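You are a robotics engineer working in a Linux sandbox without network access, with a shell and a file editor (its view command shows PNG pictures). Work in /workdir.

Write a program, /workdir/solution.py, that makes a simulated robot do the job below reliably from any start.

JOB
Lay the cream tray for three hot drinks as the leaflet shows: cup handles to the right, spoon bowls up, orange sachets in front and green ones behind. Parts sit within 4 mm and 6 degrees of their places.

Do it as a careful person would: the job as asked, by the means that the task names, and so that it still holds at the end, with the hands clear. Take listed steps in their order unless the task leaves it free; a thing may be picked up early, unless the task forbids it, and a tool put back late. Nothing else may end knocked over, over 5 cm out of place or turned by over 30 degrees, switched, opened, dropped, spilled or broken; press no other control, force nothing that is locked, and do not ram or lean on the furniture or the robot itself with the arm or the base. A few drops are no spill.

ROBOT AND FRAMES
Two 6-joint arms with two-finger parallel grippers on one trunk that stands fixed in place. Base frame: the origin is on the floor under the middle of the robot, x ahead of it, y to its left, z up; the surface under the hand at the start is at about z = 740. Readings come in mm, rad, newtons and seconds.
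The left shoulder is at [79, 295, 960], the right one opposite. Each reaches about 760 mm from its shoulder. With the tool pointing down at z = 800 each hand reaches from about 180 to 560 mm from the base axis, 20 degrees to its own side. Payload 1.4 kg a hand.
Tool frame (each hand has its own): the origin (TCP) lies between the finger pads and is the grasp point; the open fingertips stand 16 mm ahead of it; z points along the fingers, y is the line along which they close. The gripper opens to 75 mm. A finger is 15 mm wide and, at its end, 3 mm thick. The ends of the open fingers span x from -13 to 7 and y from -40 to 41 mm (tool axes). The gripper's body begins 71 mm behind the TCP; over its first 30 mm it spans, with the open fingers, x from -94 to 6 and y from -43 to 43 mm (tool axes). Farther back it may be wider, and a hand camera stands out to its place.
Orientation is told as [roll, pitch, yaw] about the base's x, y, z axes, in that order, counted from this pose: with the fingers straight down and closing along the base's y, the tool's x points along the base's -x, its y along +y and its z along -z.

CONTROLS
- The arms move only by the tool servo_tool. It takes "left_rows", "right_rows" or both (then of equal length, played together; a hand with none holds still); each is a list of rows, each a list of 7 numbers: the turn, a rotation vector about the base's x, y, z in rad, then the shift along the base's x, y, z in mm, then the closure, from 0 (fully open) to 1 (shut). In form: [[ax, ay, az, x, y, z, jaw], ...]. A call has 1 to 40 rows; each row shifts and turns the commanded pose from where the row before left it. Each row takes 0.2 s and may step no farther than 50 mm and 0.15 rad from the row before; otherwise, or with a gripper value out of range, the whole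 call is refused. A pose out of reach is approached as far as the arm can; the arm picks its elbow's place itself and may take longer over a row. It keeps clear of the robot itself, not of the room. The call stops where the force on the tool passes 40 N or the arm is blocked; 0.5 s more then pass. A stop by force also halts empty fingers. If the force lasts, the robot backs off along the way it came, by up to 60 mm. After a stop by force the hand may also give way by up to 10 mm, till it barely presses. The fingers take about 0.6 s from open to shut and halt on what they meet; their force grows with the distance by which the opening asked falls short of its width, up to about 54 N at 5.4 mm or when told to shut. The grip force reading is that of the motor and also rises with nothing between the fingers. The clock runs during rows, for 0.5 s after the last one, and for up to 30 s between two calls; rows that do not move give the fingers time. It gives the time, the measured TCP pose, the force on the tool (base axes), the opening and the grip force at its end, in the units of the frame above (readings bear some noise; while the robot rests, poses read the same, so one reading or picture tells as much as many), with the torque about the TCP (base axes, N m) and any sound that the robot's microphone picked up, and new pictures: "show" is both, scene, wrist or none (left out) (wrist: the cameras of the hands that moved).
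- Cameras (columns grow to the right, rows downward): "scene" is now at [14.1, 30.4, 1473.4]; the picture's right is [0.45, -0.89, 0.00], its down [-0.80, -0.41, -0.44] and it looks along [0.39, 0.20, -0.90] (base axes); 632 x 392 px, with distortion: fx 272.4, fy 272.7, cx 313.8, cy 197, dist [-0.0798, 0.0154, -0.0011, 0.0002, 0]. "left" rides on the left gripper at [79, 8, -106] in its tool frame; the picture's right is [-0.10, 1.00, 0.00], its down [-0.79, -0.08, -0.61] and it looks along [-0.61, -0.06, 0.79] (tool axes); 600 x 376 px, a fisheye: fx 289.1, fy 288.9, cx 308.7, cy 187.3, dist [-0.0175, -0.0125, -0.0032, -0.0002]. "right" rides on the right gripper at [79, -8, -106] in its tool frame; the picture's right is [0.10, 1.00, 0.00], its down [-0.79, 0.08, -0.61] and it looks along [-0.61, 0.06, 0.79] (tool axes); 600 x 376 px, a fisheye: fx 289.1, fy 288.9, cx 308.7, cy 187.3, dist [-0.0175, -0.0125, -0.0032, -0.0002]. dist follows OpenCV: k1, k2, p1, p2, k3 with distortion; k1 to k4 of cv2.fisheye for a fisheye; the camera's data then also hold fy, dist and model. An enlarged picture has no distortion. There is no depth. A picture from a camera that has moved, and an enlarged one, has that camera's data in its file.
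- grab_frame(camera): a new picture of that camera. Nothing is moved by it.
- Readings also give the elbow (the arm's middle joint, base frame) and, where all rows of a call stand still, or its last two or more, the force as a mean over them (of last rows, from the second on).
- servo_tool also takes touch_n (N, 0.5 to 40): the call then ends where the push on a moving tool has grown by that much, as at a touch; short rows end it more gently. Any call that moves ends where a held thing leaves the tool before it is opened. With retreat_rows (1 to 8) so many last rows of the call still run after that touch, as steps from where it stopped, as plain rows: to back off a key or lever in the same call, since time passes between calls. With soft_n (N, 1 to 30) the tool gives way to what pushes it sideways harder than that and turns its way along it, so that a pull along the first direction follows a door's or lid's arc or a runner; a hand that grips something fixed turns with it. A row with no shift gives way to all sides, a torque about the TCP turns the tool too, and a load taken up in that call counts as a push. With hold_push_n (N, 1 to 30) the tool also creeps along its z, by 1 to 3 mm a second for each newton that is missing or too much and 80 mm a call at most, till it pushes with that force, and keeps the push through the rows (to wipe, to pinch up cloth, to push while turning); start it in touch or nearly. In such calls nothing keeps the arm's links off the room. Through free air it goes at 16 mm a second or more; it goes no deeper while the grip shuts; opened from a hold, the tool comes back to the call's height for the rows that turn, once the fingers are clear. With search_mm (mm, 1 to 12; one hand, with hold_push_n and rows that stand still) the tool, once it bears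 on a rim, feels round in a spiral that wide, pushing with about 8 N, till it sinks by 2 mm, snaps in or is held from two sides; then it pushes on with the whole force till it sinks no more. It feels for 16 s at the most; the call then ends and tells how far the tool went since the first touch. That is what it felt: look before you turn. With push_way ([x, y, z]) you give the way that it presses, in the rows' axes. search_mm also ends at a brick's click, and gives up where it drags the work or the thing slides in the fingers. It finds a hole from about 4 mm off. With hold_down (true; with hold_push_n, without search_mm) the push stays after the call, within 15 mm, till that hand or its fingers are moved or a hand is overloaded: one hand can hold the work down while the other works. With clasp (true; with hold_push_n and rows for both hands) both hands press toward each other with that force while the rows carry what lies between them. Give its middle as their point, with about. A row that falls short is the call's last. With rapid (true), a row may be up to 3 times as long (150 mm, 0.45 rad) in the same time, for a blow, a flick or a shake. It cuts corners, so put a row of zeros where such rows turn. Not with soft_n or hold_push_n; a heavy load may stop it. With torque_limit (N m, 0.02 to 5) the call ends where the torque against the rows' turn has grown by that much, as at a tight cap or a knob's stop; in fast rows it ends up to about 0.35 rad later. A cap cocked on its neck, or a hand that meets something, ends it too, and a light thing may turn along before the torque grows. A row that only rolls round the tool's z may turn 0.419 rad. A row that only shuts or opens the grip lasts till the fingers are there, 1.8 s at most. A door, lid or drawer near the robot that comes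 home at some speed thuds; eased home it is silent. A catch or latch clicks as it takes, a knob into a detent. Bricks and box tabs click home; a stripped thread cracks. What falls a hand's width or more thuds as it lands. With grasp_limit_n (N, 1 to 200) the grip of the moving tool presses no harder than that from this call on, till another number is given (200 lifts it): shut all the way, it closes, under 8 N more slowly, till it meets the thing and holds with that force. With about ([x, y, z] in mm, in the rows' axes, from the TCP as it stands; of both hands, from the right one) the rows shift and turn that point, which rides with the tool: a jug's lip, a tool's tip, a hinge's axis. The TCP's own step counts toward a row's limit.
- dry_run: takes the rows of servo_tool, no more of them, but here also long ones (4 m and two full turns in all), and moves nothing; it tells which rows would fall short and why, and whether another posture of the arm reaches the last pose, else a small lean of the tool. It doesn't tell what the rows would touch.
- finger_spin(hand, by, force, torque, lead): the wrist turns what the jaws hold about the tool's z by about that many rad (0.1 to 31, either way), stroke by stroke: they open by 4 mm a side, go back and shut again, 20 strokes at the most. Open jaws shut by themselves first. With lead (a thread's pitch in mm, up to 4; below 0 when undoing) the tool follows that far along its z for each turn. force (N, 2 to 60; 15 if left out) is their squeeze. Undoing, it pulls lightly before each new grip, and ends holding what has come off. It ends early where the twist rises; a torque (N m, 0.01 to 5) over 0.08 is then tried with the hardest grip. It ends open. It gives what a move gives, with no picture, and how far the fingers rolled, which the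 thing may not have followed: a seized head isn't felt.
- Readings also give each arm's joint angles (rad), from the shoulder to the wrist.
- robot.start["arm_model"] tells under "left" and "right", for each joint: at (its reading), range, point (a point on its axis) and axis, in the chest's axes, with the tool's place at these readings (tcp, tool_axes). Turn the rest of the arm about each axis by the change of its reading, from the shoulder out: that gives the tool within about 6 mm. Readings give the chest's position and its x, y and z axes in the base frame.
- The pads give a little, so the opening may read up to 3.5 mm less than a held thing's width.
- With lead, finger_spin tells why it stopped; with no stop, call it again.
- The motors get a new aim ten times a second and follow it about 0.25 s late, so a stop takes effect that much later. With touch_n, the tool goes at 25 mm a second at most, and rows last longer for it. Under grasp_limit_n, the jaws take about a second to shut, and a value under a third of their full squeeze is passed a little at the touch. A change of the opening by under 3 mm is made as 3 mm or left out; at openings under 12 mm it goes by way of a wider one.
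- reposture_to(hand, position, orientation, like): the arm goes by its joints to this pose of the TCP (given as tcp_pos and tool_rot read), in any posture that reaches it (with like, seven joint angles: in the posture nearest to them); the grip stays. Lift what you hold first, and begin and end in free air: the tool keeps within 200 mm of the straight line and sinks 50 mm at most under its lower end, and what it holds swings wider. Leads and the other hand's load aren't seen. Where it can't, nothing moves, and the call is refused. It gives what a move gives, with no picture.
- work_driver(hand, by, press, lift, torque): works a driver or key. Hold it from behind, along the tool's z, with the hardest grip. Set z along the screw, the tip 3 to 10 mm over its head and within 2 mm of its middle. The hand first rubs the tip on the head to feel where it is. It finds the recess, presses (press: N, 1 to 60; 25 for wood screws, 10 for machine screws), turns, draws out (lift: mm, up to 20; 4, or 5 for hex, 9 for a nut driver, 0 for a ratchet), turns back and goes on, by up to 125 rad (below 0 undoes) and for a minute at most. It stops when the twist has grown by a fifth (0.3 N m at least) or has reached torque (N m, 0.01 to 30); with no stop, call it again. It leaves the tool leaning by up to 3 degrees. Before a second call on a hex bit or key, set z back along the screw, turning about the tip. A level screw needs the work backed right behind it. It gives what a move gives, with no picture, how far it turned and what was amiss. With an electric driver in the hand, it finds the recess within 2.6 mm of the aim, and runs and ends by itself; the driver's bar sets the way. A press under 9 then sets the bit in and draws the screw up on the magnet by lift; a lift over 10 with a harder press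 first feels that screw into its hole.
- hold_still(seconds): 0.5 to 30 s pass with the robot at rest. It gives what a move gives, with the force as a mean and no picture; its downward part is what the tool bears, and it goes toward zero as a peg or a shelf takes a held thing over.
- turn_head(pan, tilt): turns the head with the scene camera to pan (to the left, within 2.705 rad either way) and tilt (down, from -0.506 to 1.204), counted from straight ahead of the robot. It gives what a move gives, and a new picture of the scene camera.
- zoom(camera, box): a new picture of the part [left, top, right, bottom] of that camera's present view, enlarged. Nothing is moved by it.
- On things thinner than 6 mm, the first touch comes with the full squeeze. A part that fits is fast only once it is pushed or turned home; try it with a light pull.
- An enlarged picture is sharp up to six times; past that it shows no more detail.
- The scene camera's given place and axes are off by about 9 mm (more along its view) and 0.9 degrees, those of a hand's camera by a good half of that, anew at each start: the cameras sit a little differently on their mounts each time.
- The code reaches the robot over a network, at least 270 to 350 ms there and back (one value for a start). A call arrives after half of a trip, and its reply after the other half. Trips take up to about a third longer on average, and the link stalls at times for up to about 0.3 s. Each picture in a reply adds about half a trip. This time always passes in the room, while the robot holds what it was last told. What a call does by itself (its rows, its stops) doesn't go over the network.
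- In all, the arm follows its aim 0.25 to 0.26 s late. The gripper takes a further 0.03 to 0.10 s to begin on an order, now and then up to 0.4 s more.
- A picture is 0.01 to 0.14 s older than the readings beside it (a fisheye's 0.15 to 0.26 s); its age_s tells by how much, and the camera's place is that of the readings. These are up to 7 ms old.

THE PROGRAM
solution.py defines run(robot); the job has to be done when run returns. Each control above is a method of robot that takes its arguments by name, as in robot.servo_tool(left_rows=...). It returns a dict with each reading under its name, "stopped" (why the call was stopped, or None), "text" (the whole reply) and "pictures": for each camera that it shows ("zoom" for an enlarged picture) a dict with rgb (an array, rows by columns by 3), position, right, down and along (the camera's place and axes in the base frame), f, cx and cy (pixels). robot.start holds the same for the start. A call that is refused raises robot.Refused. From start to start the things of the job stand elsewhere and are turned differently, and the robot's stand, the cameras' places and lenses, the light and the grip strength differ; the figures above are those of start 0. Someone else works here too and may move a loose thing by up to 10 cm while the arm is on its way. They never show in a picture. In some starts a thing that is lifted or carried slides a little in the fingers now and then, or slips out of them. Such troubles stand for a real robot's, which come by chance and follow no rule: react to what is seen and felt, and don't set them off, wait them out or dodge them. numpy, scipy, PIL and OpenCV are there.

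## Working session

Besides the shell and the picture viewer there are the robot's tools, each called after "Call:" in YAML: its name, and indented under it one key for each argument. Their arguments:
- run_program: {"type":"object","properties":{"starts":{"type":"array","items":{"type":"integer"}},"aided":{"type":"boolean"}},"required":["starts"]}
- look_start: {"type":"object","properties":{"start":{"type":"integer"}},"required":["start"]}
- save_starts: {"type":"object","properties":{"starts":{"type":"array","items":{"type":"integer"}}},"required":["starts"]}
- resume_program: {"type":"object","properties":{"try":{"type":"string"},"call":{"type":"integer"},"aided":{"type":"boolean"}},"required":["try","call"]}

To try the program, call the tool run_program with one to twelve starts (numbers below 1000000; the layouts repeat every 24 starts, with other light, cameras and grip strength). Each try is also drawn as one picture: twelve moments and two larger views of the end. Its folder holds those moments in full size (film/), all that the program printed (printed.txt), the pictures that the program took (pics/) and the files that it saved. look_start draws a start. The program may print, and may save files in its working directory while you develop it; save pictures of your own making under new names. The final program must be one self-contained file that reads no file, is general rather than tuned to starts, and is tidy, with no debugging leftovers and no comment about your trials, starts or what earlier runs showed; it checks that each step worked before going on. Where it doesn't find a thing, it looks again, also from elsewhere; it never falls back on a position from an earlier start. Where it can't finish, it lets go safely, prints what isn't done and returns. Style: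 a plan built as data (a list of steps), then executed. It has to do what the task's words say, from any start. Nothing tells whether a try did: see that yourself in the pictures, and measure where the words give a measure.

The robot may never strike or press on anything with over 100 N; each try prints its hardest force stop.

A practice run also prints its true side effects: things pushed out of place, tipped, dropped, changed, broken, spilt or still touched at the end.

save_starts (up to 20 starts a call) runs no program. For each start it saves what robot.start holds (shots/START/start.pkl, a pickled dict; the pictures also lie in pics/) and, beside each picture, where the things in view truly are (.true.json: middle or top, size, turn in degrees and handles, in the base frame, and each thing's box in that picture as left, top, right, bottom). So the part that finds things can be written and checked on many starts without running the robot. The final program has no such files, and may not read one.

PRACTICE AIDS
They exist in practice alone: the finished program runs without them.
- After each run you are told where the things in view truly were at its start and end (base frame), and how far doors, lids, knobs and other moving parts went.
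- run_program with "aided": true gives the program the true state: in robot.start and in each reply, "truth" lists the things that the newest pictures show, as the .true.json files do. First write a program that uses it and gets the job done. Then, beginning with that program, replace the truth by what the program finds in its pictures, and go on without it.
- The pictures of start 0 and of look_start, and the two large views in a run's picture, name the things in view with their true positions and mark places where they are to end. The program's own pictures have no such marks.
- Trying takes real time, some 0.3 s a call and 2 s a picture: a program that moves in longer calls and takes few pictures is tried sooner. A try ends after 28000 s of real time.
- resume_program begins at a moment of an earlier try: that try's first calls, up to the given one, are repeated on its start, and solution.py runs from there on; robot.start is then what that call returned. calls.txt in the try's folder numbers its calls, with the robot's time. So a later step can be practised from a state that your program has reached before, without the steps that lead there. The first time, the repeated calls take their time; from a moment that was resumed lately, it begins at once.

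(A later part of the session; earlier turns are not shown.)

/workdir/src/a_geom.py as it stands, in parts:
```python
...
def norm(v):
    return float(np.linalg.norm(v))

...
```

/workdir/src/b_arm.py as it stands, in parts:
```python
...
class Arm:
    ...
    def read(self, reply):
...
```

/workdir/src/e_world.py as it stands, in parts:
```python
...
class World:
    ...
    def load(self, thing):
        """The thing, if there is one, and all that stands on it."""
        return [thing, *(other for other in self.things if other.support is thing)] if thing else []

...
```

View /workdir/m.png

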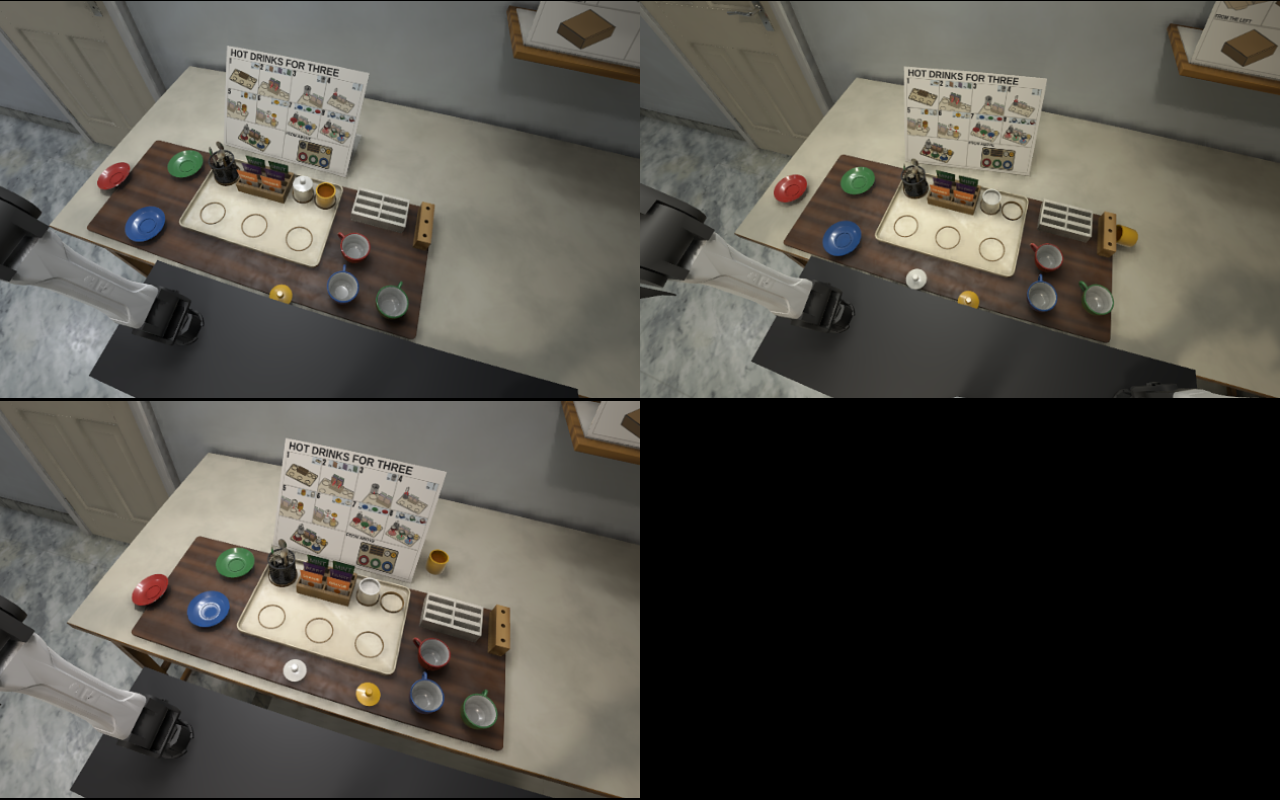

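```bash
cd /workdir; python3 - <<'EOF'
import glob,re,numpy as np
for f in sorted(glob.glob('/workdir/runs/0[23]*/log.txt')):
    L=open(f).read().splitlines();slip=None;step=''
    for i,l in enumerate(L):
        if l.startswith('====='): step=l[6:].split(' call')[0]
        if l.startswith('TROUBLE') and 'slipped' in l: slip=[w.split(':')[0] for w in l.split()[-7:-3]]
        if l.startswith('FOUND'):
            v=np.array(re.findall(r'-?\d+\.\d',l),float)
            if len(v)<7: continue
            a,b=v[:3],v[4:7];S=np.array([60,300*np.sign(b[1]-20)])
            print(f.split('/')[-2],l.split('[')[0][6:],'|',step,'|',b.round(),'->',a.round(),'t%.0f'%v[3],'d%.0f'%np.linalg.norm((a-b)[:2]),'r %.0f %.0f'%(np.linalg.norm(b[:2]-S),np.linalg.norm(a[:2]-S)),slip or '');slip=None
EOF
python3 - <<'EOF'
import pickle,numpy as np
for n in ('survey','end'):
    D=pickle.load(open(f'/workdir/runs/031_start103/{n}.pkl','rb'))
    print([(t[0],t[3][:3,3].round(),round(np.degrees(np.arccos(t[3][2,2])))) for t in D['things'] if 'lid' in t[0]])
EOF
```

```text
023_start25 box True  | green sachet 1 | [ 537. -120.  739.] -> [ 548. -143.  749.] t0 d25 r 510 513 
023_start25 purple sachet True  | green sachet 1 | [ 514. -170.  753.] -> [ 513. -168.  753.] t3 d2 r 472 471 
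023_start25 orange sachet True  | green sachet 1 | [ 557. -109.  753.] -> [535. -99. 753.] t2 d25 r 533 516 
023_start28 green sachet True  | purple sachet 1 | [578. 155. 754.] -> [583. 157. 747.] t1 d5 r 538 542 
024_start53 spoon True  | spoon 7 | [498. 384. 753.] -> [487. 344. 746.] t2 d42 r 446 430 ['put', 'descend', 'settle', 'creep']
024_start58 green sachet False  | purple sachet 1 | [ 548. -189.  754.] -> [    0.     0. -3000.] t0 d579 r 500 306 
024_start58 purple sachet False  | purple sachet 1 | [ 575. -120.  754.] -> [    0.     0. -3000.] t0 d588 r 546 306 
024_start58 orange sachet False  | purple sachet 1 | [ 575. -190.  754.] -> [    0.     0. -3000.] t0 d605 r 526 306 
024_start58 purple sachet False  | purple sachet 1 | [ 575. -120.  754.] -> [    0.     0. -3000.] t0 d588 r 546 306 
024_start58 orange sachet False  | purple sachet 1 | [ 575. -190.  754.] -> [    0.     0. -3000.] t0 d605 r 526 306 
024_start58 purple sachet True  | purple sachet 2 | [356. 872. 746.] -> [ 572. -115.  747.] t1 d1011 r 644 659 
024_start58 orange sachet True  | purple sachet 2 | [ 471. -175.  746.] -> [ 572. -186.  748.] t1 d102 r 429 525 
028_start28 holder True  | holder 1 | [722. 488. 742.] -> [806. 466. 742.] t0 d87 r 688 765 
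028_start42 holder True  | holder 1 | [532. 621. 743.] -> [482. 685. 742.] t0 d81 r 571 572 
028_start70 holder True  | holder 1 | [589. 378. 786.] -> [608. 429. 747.] t26 d54 r 535 563 ['carry_out', 'put', 'travel', 'swing']
028_start70 holder True  | holder 2 | [624. 426. 749.] -> [617. 457. 747.] t11 d32 r 577 579 
029_start25 white lid True  | white lid 1 | [282. 132. 746.] -> [289. 162. 746.] t0 d30 r 279 268 
029_start28 yellow lid True  | yellow lid 1 | [442.   8. 834.] -> [420.   2. 747.] t8 d23 r 491 470 ['carry_out', 'put', 'travel', 'swing']
029_start31 white jar True  | white jar 1 | [238. 696. 744.] -> [306. 724. 746.] t0 d73 r 434 490 
029_start37 green cup True  | yellow lid 1 | [ 298. -258.  748.] -> [ 385. -268.  747.] t0 d87 r 242 327 
029_start39 yellow jar True  | yellow jar 1 | [ 495. -270.  740.] -> [ 474. -337.  740.] t0 d70 r 436 415 
029_start43 purple sachet False  | purple sachet 1 | [536. 301. 754.] -> [    0.     0. -3000.] t0 d615 r 476 306 
029_start43 purple sachet False  | purple sachet 1 | [536. 301. 754.] -> [    0.     0. -3000.] t0 d615 r 476 306 
029_start43 purple sachet False  | purple sachet 2 | [316. 831. 747.] -> [    0.     0. -3000.] t0 d889 r 589 306 
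029_start43 purple sachet False  | purple sachet 2 | [316. 831. 747.] -> [    0.     0. -3000.] t0 d889 r 589 306 
029_start43 purple sachet False  | purple sachet 3 | [316. 841. 747.] -> [    0.     0. -3000.] t0 d898 r 598 306 
029_start43 purple sachet False  | purple sachet 3 | [316. 841. 747.] -> [    0.     0. -3000.] t0 d898 r 598 306 
029_start43 purple sachet False  | purple sachet 4 | [301.  10. 744.] -> [    0.     0. -3000.] t0 d301 r 392 306 
029_start43 purple sachet False  | purple sachet 4 | [301.  10. 744.] -> [    0.     0. -3000.] t0 d301 r 392 306 
029_start43 purple sachet False  | purple sachet 5 | [301.  10. 744.] -> [    0.     0. -3000.] t0 d301 r 392 306 
029_start43 purple sachet False  | purple sachet 9 | [301.  10. 744.] -> [    0.     0. -3000.] t0 d301 r 392 306 
029_start45 holder True  | holder 1 | [722. 604. 748.] -> [731. 609. 742.] t0 d10 r 728 739 ['444', 'carry_out', 'pick', 'creep']
029_start53 holder True  | holder 1 | [523. 741. 766.] -> [518. 747. 743.] t0 d7 r 639 640 ['510', 'carry_out', 'pick', 'creep']
029_start70 holder True  | holder 1 | [608. 541. 748.] -> [685. 528. 742.] t0 d78 r 599 665 
031_start100 blue cup True  | red cup 1 | [ 306. -101.  750.] -> [ 301. -132.  748.] t0 d31 r 316 294 
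031_start103 holder True  | holder 1 | [540. 742. 773.] -> [540. 735. 749.] t0 d7 r 652 648 ['477', 'carry_out', 'pick', 'creep']
031_start103 white lid True  | white lid 1 | [220. 350. 777.] -> [223. 353. 746.] t0 d4 r 168 171 ['1046', 'carry_out', 'pick', 'creep']
031_start104 yellow jar False  | yellow jar 1 | [ 491. -348.  902.] -> [    0.     0. -3000.] t0 d602 r 433 306 ['carry_out', 'put', 'travel', 'swing']
031_start104 yellow jar False  | yellow jar 2 | [ 480. -302.  745.] -> [    0.     0. -3000.] t0 d567 r 420 306 
031_start104 yellow jar False  | yellow jar 6 | [ 480. -302.  745.] -> [    0.     0. -3000.] t0 d567 r 420 306 
031_start108 spoon True  | spoon 1 | [ 571. -260.  753.] -> [ 570. -258.  753.] t6 d2 r 512 511 
031_start109 holder True  | holder 1 | [537. 586. 749.] -> [600. 641. 743.] t0 d84 r 556 639 
031_start115 green cup True  | green cup 1 | [ 301. -151.  749.] -> [ 373. -154.  748.] t0 d72 r 283 345 
031_start118 yellow jar True  | yellow jar 1 | [ 654. -146.  739.] -> [ 701. -127.  740.] t0 d51 r 614 664 
[('yellow lid', array([649., 199., 746.]), 9), ('white lid', array([220., 351., 746.]), 0)]
[('yellow lid', array([649., 199., 746.]), 9), ('white lid', array([478., 206., 797.]), 0)]
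```

```bash
cd /workdir; grep -B14 -A12 "can't take that" runs/031_start108/log.txt | cut -c1-220; echo; grep -A32 'MOVED blue cup' runs/031_start100/log.txt | cut -c1-200; python3 dev/ss.py '031_*' | tr -d '\n' | sed 's/start/\nstart/g; s/  */ /g' | cut -c1-900
```

```text
  put cost 19.77 [26.3 28.3 20.9 19.8]
L149 c972 cam[0.0 0.1 0.3 -0.0 -0.0 -0.0] hhol 0.68/84 [0.2 0.1 -0.1 0.0 -0.0 0.3] sspo 0.88/49 [0.0 -0.2 -0.1 0.0 0.1 -0.6] tray 0.92/168
  lower 82.0 [ 4.1 -0.3 -1.0 -0.6 -1.1  1.0] [-0.2  0.4  0.8] mine 72.1 149.9 40.4 1.8 0.0 TRUE 72.0 149.0 40.0 120.0 0.0
L150 c978 cam[-0.3 0.1 -0.4 0.0 0.0 -0.0] sspo 0.83/48 [0.0 -0.2 -0.1 0.1 0.1 -0.7] tray 0.94/160
  lower 59.8 [ 0.4  0.1  0.5  0.4  0.9 -0.9] [ 0.0  0.0 -0.1] mine 72.2 149.8 40.6 1.3 0.0 TRUE 72.0 149.0 40.0 120.0 0.0
  at rim [ 0.4 -0.2  0.4  0.4  0.9 -1.0]
L151 c991 cam[0.7 0.3 1.0 -0.0 -0.0 0.0] sspo 0.88/40 [0.1 -0.2 -0.1 -0.1 0.1 -0.2] tray 0.00/0
  lower 0 [ -7.9  -2.9 -31.2  -0.2   7.2  -1.2] [ 0.2 -0.1  4.7] mine 71.9 149.7 40.2 1.8 0.0 TRUE 71.0 150.0 40.0 121.0 0.0
L152 c1001 cam[0.0 -0.5 -0.4 -0.0 0.0 -0.0] sspo 0.86/49 [0.0 -0.2 -0.1 0.1 0.1 -0.6] tray 0.95/164
  lower 59.8 [-1.1  0.6 -1.4  0.4  1.0  0.7] [-1.7 -1.0 -0.3] mine 71.7 150.0 40.5 2.2 0.0 TRUE 71.0 150.0 40.0 123.0 0.0
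  at rim [ 0.8 -0.4  0.8  0.3  0.8  0.5]
L153 c1022 cam[0.4 0.3 0.4 -0.0 -0.0 0.0] sspo 0.87/23 [0.0 -0.1 -0.0 0.2 0.0 -0.7] tray 0.40/8
  lower 0 [-2.9 -0.3 -4.1  0.3  1.7  2.3] [ 1.5 -0.4  4.1] mine 71.5 149.9 40.5 4.4 0.0 TRUE 70.0 150.0 40.0 124.0 1.0
  lead -1.51
TROUBLE Trouble("the left arm stopped: row 1 (row 1: the arm can't take that pose from this posture; short by 0.0 mm and 0.087 rad)") call 1027 carry_out:2352 put:2111 release:2130 open_to:384 play_rows:333
doubts sspo 0.54/24 sspo 0.42/19
measure L154 spoon 0.78/27 #4 0.48 mine 57.3 161.8 71.8 121.5 5.8 TRUE 61.0 164.0 69.0 117.0 2.0
===== spoon 2 call 1038 clock 1882.5 cpu 128
route spoon 19.8 left True False
L155 c1041 cam[-0.0 -0.5 -0.0 -0.1 0.0 -0.0] sspo 0.74/34 [-0.0 0.1 0.0 -0.3 0.1 -0.0] tray 0.94/356
L156 c1043 cam[-0.4 -0.4 0.1 -0.1 0.0 -0.0] sspo 0.81/26 [0.0 -0.1 -0.0 0.1 0.1 0.0] tray 0.88/89
  approach [-2.2  0.3  0.2  0.2  1.4  0.2]
L157 c1050 cam[-0.2 0.3 -0.1 0.0 -0.0 -0.0] sspo 0.77/26 [0.1 -0.1 0.0 -0.0 0.1 0.9] tray 0.94/99
  at [ 0.4 -0.3  0.1 -0.0  1.6  1.0] [-2.3  0.7 -0.1]
  width 4.5
L158 c1058 cam[0.1 0.8 0.0 0.1 -0.0 0.0] sspo 0.65/23 [-0.6 0.3 -0.2 -0.5 -0.7 0.8] tray 0.89/94
  put cost 11.35 [ inf 11.3 11.4  inf]

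MOVED blue cup 0.05
sighting blue cup [ 304.0 -133.0  746.0] 0 0.95
FOUND blue cup True [ 301.1 -131.6  748.0] 0.0 [ 306.1 -101.0  750.1]
doubts yjar 0.40/5 wjar 0.50/6
===== green cup 1 call 1485 clock 2788.9 cpu 170
route green cup 1.8 left True False
L244 c1488 cam[-0.9 -0.8 0.2 -0.0 0.0 0.0] gcup 0.92/217 [0.4 -0.2 -0.1 0.0 -0.0 -0.3] tray 0.88/59
L245 c1490 cam[0.6 0.5 -0.1 0.0 -0.0 -0.0] gcup 0.87/111 [-0.6 -0.3 0.2 0.0 -0.0 -0.3] tray 0.81/52
  approach [ 2.0 -1.2  0.8  0.1 -0.2 -0.1]
L246 c1496 cam[0.0 -0.1 0.1 0.0 -0.0 0.0] gcup 0.87/92 [-0.1 -0.0 -0.2 -0.0 -0.0 -0.1] tray 0.70/37
  at [-0.5  0.5  1.4  0.3 -0.1 -0.2] [-1.1  2.4 -0.2]
  width 4.5
L247 c1506 cam[0.1 0.1 -0.0 0.0 -0.0 0.0] gcup 0.77/95 [-1.6 0.5 1.7 -1.3 -0.1 -0.5] tray 0.78/51
  put cost 0.67 [0.7]
TROUBLE NoWay('no free way for the left arm') call 1506 carry_out:2352 put:2094 travel:1924 way:1895
doubts ssta 0.00/0 bsau 0.00/0 yjar 0.30/4 wjar 0.50/6
  put cost 0.67 [0.7]
TROUBLE again NoWay('no free way for the left arm') call 1512 attempt:2367 put:2094 travel:1924 way:1895
  put cost 1.02 [1.0]
L248 c1518 cam[0.0 0.4 -0.1 0.0 -0.0 0.0] gcup 0.81/153 [-1.4 0.8 1.5 -1.5 0.2 -0.3] tray 0.77/56
  lower 35.0 [  1.6 -11.4   4.8  -1.4  -0.2  -0.6] [ 1.6 -2.4 -0.4]
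L249 c1524 cam[0.2 0.3 -0.4 -0.0 -0.0 0.0] gcup 0.88/137 [-0.0 0.1 0.2 -0.2 -0.2 0.1] tray 0.80/35
  lower 7.0 [ 0.2 -1.8  3.8 -0.0  0.4  0.1] [ 2.3 -2.6 -0.6]
  at rim [ 1.2 -1.6  2.7  0.2  0.5  0.1]
L250 c1533 cam[0.1 -0.4 0.6 0.0 0.0 -0.0] gcup 0.83/75 [-0.1 0.0 -0.1 -0.1 0.1 0.0] tray 0.73/30
  lower 0 [-0.1  0.5 -2.0  0.4  0.6  0.2] [-2.0  2.3 -0.7]
  released 24.0
L251 c1541 cam[-0.1 -0.0 0.1 -0.0 -0.0 0.0] gcup 0.90/207 [0.2 0.5 -2.1 -0.2 -0.0 -0.3] tray 0.76/54
placed green cup 0.3/0.5 mine -140.2 -376.1 27.2 -0.7 0.0 TRUE -130.0 -376.0 26.0 94.0 0.0
measure L252 green cup 0.88/129 #0 0.88 mine -140.4 -376.0 27.2 0.3 0.0 TRUE -130.0 -376.0 26.0 94.0 0.0
doubts gcup 0.58/129 yjar 0.50/5 wjar 0.50/6
===== green cup 2 call 1552 clock 2905.2 cpu 174
route green cup 4.7 left True False

start100 hl5.2 H-2/-2 sr32.5H lead+2 B:-4 H-2/-3 b[5.3/3.7 y-1/-4 t4/5] sl6.7 lead+2 B:-4 H-2/-2 b[1.6/1.7 y-2/-3 t0/0] sr15.4H lead+2 R:-1 H-2/-3 r[0.6/2.2 y-0/-1 t0/0] sr24.4H lead+2 L:-1 H+2/+1 l[1.8/2.9 y+0/-1 t0/0] sl3.1 lead-2 R:+2 H+3/+3 r[1.3/0.3 y+3/+2 t1/1] <NoWay('no free way for the left arm') call 1506 carry_out:2352> <again NoWay('no free way for the left arm') call 1512 attempt:> H+3/+3 H+4/+3
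start103 hl4.1 <Trouble('the holder slipped from the left hand') call 477 carr> hl4.2 H+2/+2 sl15.2S lead-2 B:+32 H+2/+3 b[1.3/0.9 y+30/+32 t2/2] sl0.9 lead-2 B:-0 H+2/+3 b[1.1/2.1 y-0/+2 t0/0] sr18.0H <Trouble('the spoon is not where it should be') call 673 carry_> sl18.8S lead-2 R:+153 H+3/+3 r[1.7/0.9 y+152/+152 t1/0] sl0.2 lead-3 B:+1 H+3/+3 b[1.8/2.1 y+1/+2 t0/0] sl3.2 lead-3 R:+2 H+3/+3 r[0.6/2.3 y+2/+2 t0/0] sl15.3 lead-3 L:+1 H-0/+0 l[1.6/3.4 y-2/+2 t1/0] <Trouble('the white lid slipped from the left hand') call 1046> <again Trouble('there is no way to bring the yellow lid to its> <again Trouble('there is no way to bring the yellow lid to its> <again Trouble('there is no way to bring the yellow lid to its>
start104 hl2.7 H+4/+4 hl0.0 H+1/+1 sr15.8H B:-0 H+0/+1 b[4.8/3.8 y+1/+1 t3/4] sl2.4 B:-2 H+0/+1 b[0.4/0.8 y-2/-1 t0/0] sr15.8H R:+1 H+2/+1 r[1.1/0.8 y+2/+1 t1/1] sl0.4 lead-2 B:-1 H+1/+0 b[3.1/2.8 y-2/+0 t2/2] sr27.0SH L:-90 H+1/+0 l[1.3/2.2 y-91/-89 t0/0] sl2.1 L:-2 H+1/+0 l[2.3/1.4 y+1/-1 t1/1] <Trouble('the yellow jar slipped from the right hand') call 112> <again Trouble('there is no way to bring the yellow jar to its> <again Trouble('there is no way to bring the yellow jar to its>
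start106 hl4.3 H-2/-2 sr18.3H lead+2 B:+0 H-2/-2 b[2.4/2.6 y-2/+0 t2/2] sr14.8H lead+2 R:-1 H-2/-3 r[2.8/5.3 y-0/-1 t2/4] sr28.2SH lead+2 L:-93 H-4/-3 l[1.2/2.0 y-93/-93 t0/0] sl1.5 lead+4 R:+1 H+2/+1 r[3.0/1.4 y+3/+0 t2/2] sl5.9 lead-2 L:-2 H-0/-1 l[2.4/2.2 y-1/-1 t2/2] H-0/-1
start108 hl4.8 H-2/-2 sr24.4H lead+2 B:+1 H-0/+0 b[4.0/3.5 y+0/-3 t3/4] sr14.9H R:-1 H+0/+0 r[2.1/3.6 y+0/-1 t2/2] sl3.3 B:-1 H+2/+0 b[0.9/0.4 y+0/+0 t1/1] sr24.1H lead-2 <Trouble("the left arm stopped: row 1 (row 1: the arm can't tak> sl19.8 lead-4 L:+1 H+5/+5 l[3.3/3.6 y+2/+0 t2/3] sl3.6 lead-5 L:-2 H+2/+3 l[1.8/2.0 y-1/-2 t1/0] sl4.3 lead-2 B:-0 H-1/-3 b[2.7/3.0 y-1/+5 t2/3] sl1.5 R:+0 H-1/-2 r[1.3/1.8 y+0/-1 t0/0] sl0.7 L:-3 H-5/-5 l[2.0/2.3 y-2/-2 t1/1] H-5/-5
start109 hl1.9 <Trouble('the holder is not where it should be') call 634 carry> hl4.4 H+2/+2 sr37.2H lead-2 B:-1 H+3/+3 b[4.6/4.4 y+1/+1 t4/6] sl17.5 lead-3 B:+0 H+3/+3 b[4.7/4.5 y+1/+0 t3/4] sr15.8H lead-3 R:+2 H+2/+2 r[0.4/2.3 y+1/+4 t1/0] sl41.8 lead-2 B:+3 H+3/+4 b[6.8/4.9 y+2/+2 t4/6] sl18.6 lead-3 B:-0 H+2/+3 b[5.9/4.5 y+1/+2 t4/6] sl22.8 lead-2 B:+1 H+4/+4 b[6.1/4.9 y+3/+2 t4/6] sl19.7 lead-4 B:-0 H+3/+3 b[6.7/5.5 y+1/+2 t4/6] sl23.8 lead-3 B:-1 H+2/+3 b[6.4/5.5 y+1/+0 t4/6] sl23.6 lead-2 B:+0 H+2/+3 b[6.8/5.5 y+0/+3 t4/6] sl26.5 lead-2 B:-1 H+2/+2 b[6.6/5.5 y+0/+2 t4/6] sl11.8 lead-2 R:+1 H+1/+2 r[1.8/2.8 y-1/+2 t0/0] sr27.8H L:+0 H+3/+4 l[3.4/5.9 y-0/+3 t1/2] H+3/+4
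start110 hl4.1 H-2/-2 sr36.1SH lead+2 B:+90 H-2/-2 b[2.0/0.8 y+90/+89 t2/2] sl11.2 lead+2 B:+0 H-2/-3 b[5.3/3.4 y+0/-5 t3/5] sl10.8 lead+2 B:-6 H-2/-3 b[3.7/2.6 y-18/-7 t2/3] sl13.1 lead+3 B:-3 H-3/-4 b[3.0/2.4 y-17/-3 t1/2] sl13.7 lead+3 B:-3 H-5/-5 b[4.1/3.7 y-5/-3 t2/3] hl0.0 H+0/+0 sr14.2H R:+1 H+1/+0 r[0.4/1.4 y+2/+1 t1/2] sr27.4SH L:-91 H+1/-1 l[1.0/0.3 y-105/-90 t0/0] sl3.3 L:-2 H-2/-3 l[1.4/2.3 y-1/+0 t1/1] H-2/-3
start115 hl9.2 H-1/-2 sr22.3H B:+1 H-4/-5 b[5.0/3.0 y-2/+1 t3/4] sl4.7 lead+4 B:+1 H-3/-4 b[1.0/1.3 y-2/-3 t0/0] sr17.6H lead+3 R:-0 H+0/-1 r[1.9/1.5 y+1/+0 t1/2] sl17.7 B:-1 H+0/-1 b[4.0/2.7 y+1/+1 t2/3] sr29.0SH L:-60 H-0/-1 l[1.7/1.1 y-61/-61 t0/0] sl4.2 L:-2 H-1/-2 l[0.5/1.3 y-1/-3 t1/1] <Trouble('the green cup is not where it should be') call 1603 c> H-1/-2
start118 hl3.2 H+2/+2 sr15.2H lead-2 B:-3 H-4/-3 b[3.2/2.9 y-4/-1 t2/2] sr14.7H lead+4 R:-1 H+0/-1 r[1.4/2.2 y+1/-1 t1/2] sr26.2SH L:-60 H+0/-1 l[0.3/0.3 y-59/-60 t0/0] sl1.1 L:-2 H-2/-2 l[1.0/1.2 y-2/-2 t0/0] <Trouble('the yellow jar is not where it should be') call 950 c> <again Trouble('there is no way to bring the yellow jar to its> <again Trouble('there is no way to bring the yellow jar to its>
start119 hl1.9 H-2/-2 sr18.3H lead+2 B:-3 H-2/-1 b[1.2/0.8 y-3/-3 t0/0] sr16.6H lead+2 R:-1 H-1/-1 r[2.3/4.0 y-0/+0 t2/3] sr23.1H L:-2 H-1/-1 l[0.3/1.1 y-1/-1 t1/0] H-2/-1
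start97 hl4.9 H-0/-1 sr35.6SH B:-153 H-1/-1 b[1.8/1.8 y-151/-152 t0/0] sl10.5 B:-2 H-2/-2 b[4.0/3.0 y-2/+1 t2/3] sr15.1H lead+2 R:-0 H-1/-2 r[0.9/2.3 y-0/+0 t0/0] sr26.5H L:+1 H-1/-1 l[0.8/0.8 y-0/+1 t1/2] H-1/-1
start98 hl1.5 H+0/+0 sr15.8H B:-2 H-1/+0 b[1.1/1.7 y-0/-2 t0/0] sr16.1H R:+1 H+0/-1 r[0.1/1.4 y+1/+1 t0/0] sl0.9 B:+0 H+1/+0 b[0.7/0.8 y-14/+0 t1/0] sl3.8 B:-0 H+5/+5 b[1.8/nan y-13/+nan t1/nan] sl3.1 lead-5 R:+2 H+3/+3 r[2.3/1.2 y+1/+2 t2/2] sl6.6 lead-3 B:-0 H+0/+0 b[4.7/4.8 y-1/+0 t3/3] sl24.0S L:-29 H+0/+0 l[1.4/1.4 y-29/-31 t0/0] sl0.2 L:-1 H-1/-1 l[1.8/2.8 y-1/-1 t0/0] sl6.9 B:-1 H-0/-1 b[0.5/1.0 y-0/-1 t0/0] sl2.0 R:-0 H+0/+0 r[0.8/1.2 y-0/-1 t0/0] sl8.4 B:+0 H+0/+0 b[4.8/4.8 y+0/+0 t3/3] H+0/+0B 89 [-3.3 -0.3 -0.4 0.1] [8.9 1. 1. 0.6]R 66 [ 1.4 -0. 0.8 0.6] [2.8 0.6 0.7 0.5]L 38 [-0.4 0.3 0.2 -0.6] [2.9 0.8 1. 0.5]
```

```bash
cd /workdir; for s in 104 100 108 115; do awk '/^route spoon/{n++} n==1' runs/031_start$s/log.txt | grep -A14 'put cost' | grep -v '^L\|^doubts\|=====' | grep 'put cost\|lower 0\|released\|placed\|spoon 0\|lead' | cut -c1-170; echo; done; awk '/^route spoon/{n++} n==4' runs/031_start109/log.txt | grep -A14 'put cost' | grep -v '^L\|^doubts\|=====' | cut -c1-170
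```

```text
  put cost 3.83 [inf 3.8 inf inf]
  lower 0 [-0.0 -1.1 -1.7 -0.7 -0.2 -2.1] [-1.8 -0.4  0.3] mine 73.1 148.1 40.7 -1.1 0.0 TRUE 72.0 148.0 40.0 121.0 0.0
  released -22.0
placed spoon 1.7/2.2 mine 92.6 145.9 68.6 -0.1 1.5 TRUE 95.0 148.0 69.0 1.0 4.0
measure L116 spoon 0.97/31 #0 0.97 mine 96.0 147.8 68.6 1.3 3.4 TRUE 95.0 148.0 69.0 1.0 4.0

  put cost 18.07 [ inf  inf  inf 18.1]
  lower 0 [-1.9 -0.9 -1.0  0.1  0.5 -0.0] [2.2 0.6 0.5] mine 71.7 147.4 40.9 -3.7 0.0 TRUE 71.0 147.0 40.0 -2.0 0.0
  lead 1.69
  released 4.0
placed spoon 0.6/0.5 mine 90.3 146.4 68.9 -3.5 0.5 TRUE 88.0 146.0 69.0 -3.0 5.0
measure L123 spoon 0.62/29 #4 0.50 mine 86.2 147.1 68.8 -1.3 3.8 TRUE 88.0 147.0 69.0 -4.0 5.0

  put cost 11.0 [ inf 24.1 11.0  inf]
  lower 0 [ 0.6  0.1 -1.3 -0.1 -0.2  0.5] [ 3.6 -1.2 -0.2] mine 73.2 149.2 41.0 0.2 0.0 TRUE 70.0 149.0 40.0 119.0 1.0
  lead 1.65
  released -22.0
placed spoon 1.7/1.5 mine 92.6 147.4 68.9 0.6 1.5 TRUE 88.0 150.0 69.0 -3.0 4.0
measure L116 spoon 0.80/30 #4 0.32 mine 87.5 149.8 68.9 0.3 2.7 TRUE 88.0 150.0 69.0 -3.0 4.0

  put cost 6.71 [inf 6.7 inf inf]
  lower 0 [-1.3  0.4 -2.7  0.0  0.4 -1.5] [-0.4  0.0  1.2] mine 72.7 149.1 41.0 -0.8 0.0 TRUE 71.6 148.8 40.0 -5.0 0.0
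  released -22.0
placed spoon 2.3/2.4 mine 91.7 146.2 69.0 0.9 1.9 TRUE 88.6 147.5 69.0 1.0 4.0
measure L124 spoon 0.90/30 #4 0.41 mine 86.6 147.0 68.9 -2.4 3.4 TRUE 88.6 147.5 69.0 1.0 4.0

  put cost 18.13 [ inf  inf  inf 18.1]
  lower 82.0 [-2.4  3.7  2.0  0.6 -0.2 -0.7] [ 2.2 -0.1  0.5] mine 70.7 149.7 40.2 2.2 0.0 TRUE 71.0 150.0 40.0 3.0 0.0
  lower 59.8 [ 1.2  1.3  0.2  0.2 -0.4  0.0] [-0.6  0.4  0.7] mine 70.6 149.7 40.5 2.4 0.0 TRUE 71.0 150.0 40.0 3.0 0.0
  at rim [ 0.0 -0.3  0.2  0.2 -0.5  0.2]
  lower 0 [-2.6  0.5  0.2  0.2  1.6 -0.2] [ 0.7 -0.5 -1.6] mine 70.2 149.7 40.8 2.1 0.0 TRUE 70.0 150.0 41.0 4.0 1.0
  lead -1.81
  released -22.0
placed spoon 4.0/3.7 mine 85.5 150.4 68.6 2.6 3.7 TRUE 87.0 151.0 69.0 2.0 6.0
measure L155 holder 0.73/132 #0 0.73 mine 70.4 149.6 40.8 3.3 0.0 TRUE 71.0 150.0 40.0 4.0 0.0
measure L155 spoon 0.79/19 #0 0.79 mine 84.8 150.8 68.6 2.4 4.1 TRUE 87.0 151.0 69.0 2.0 6.0
measure L155 spoon 1.00/29 #0 1.00 mine 61.0 132.0 69.0 -113.3 0.6 TRUE 61.0 131.0 69.0 248.0 0.0
```

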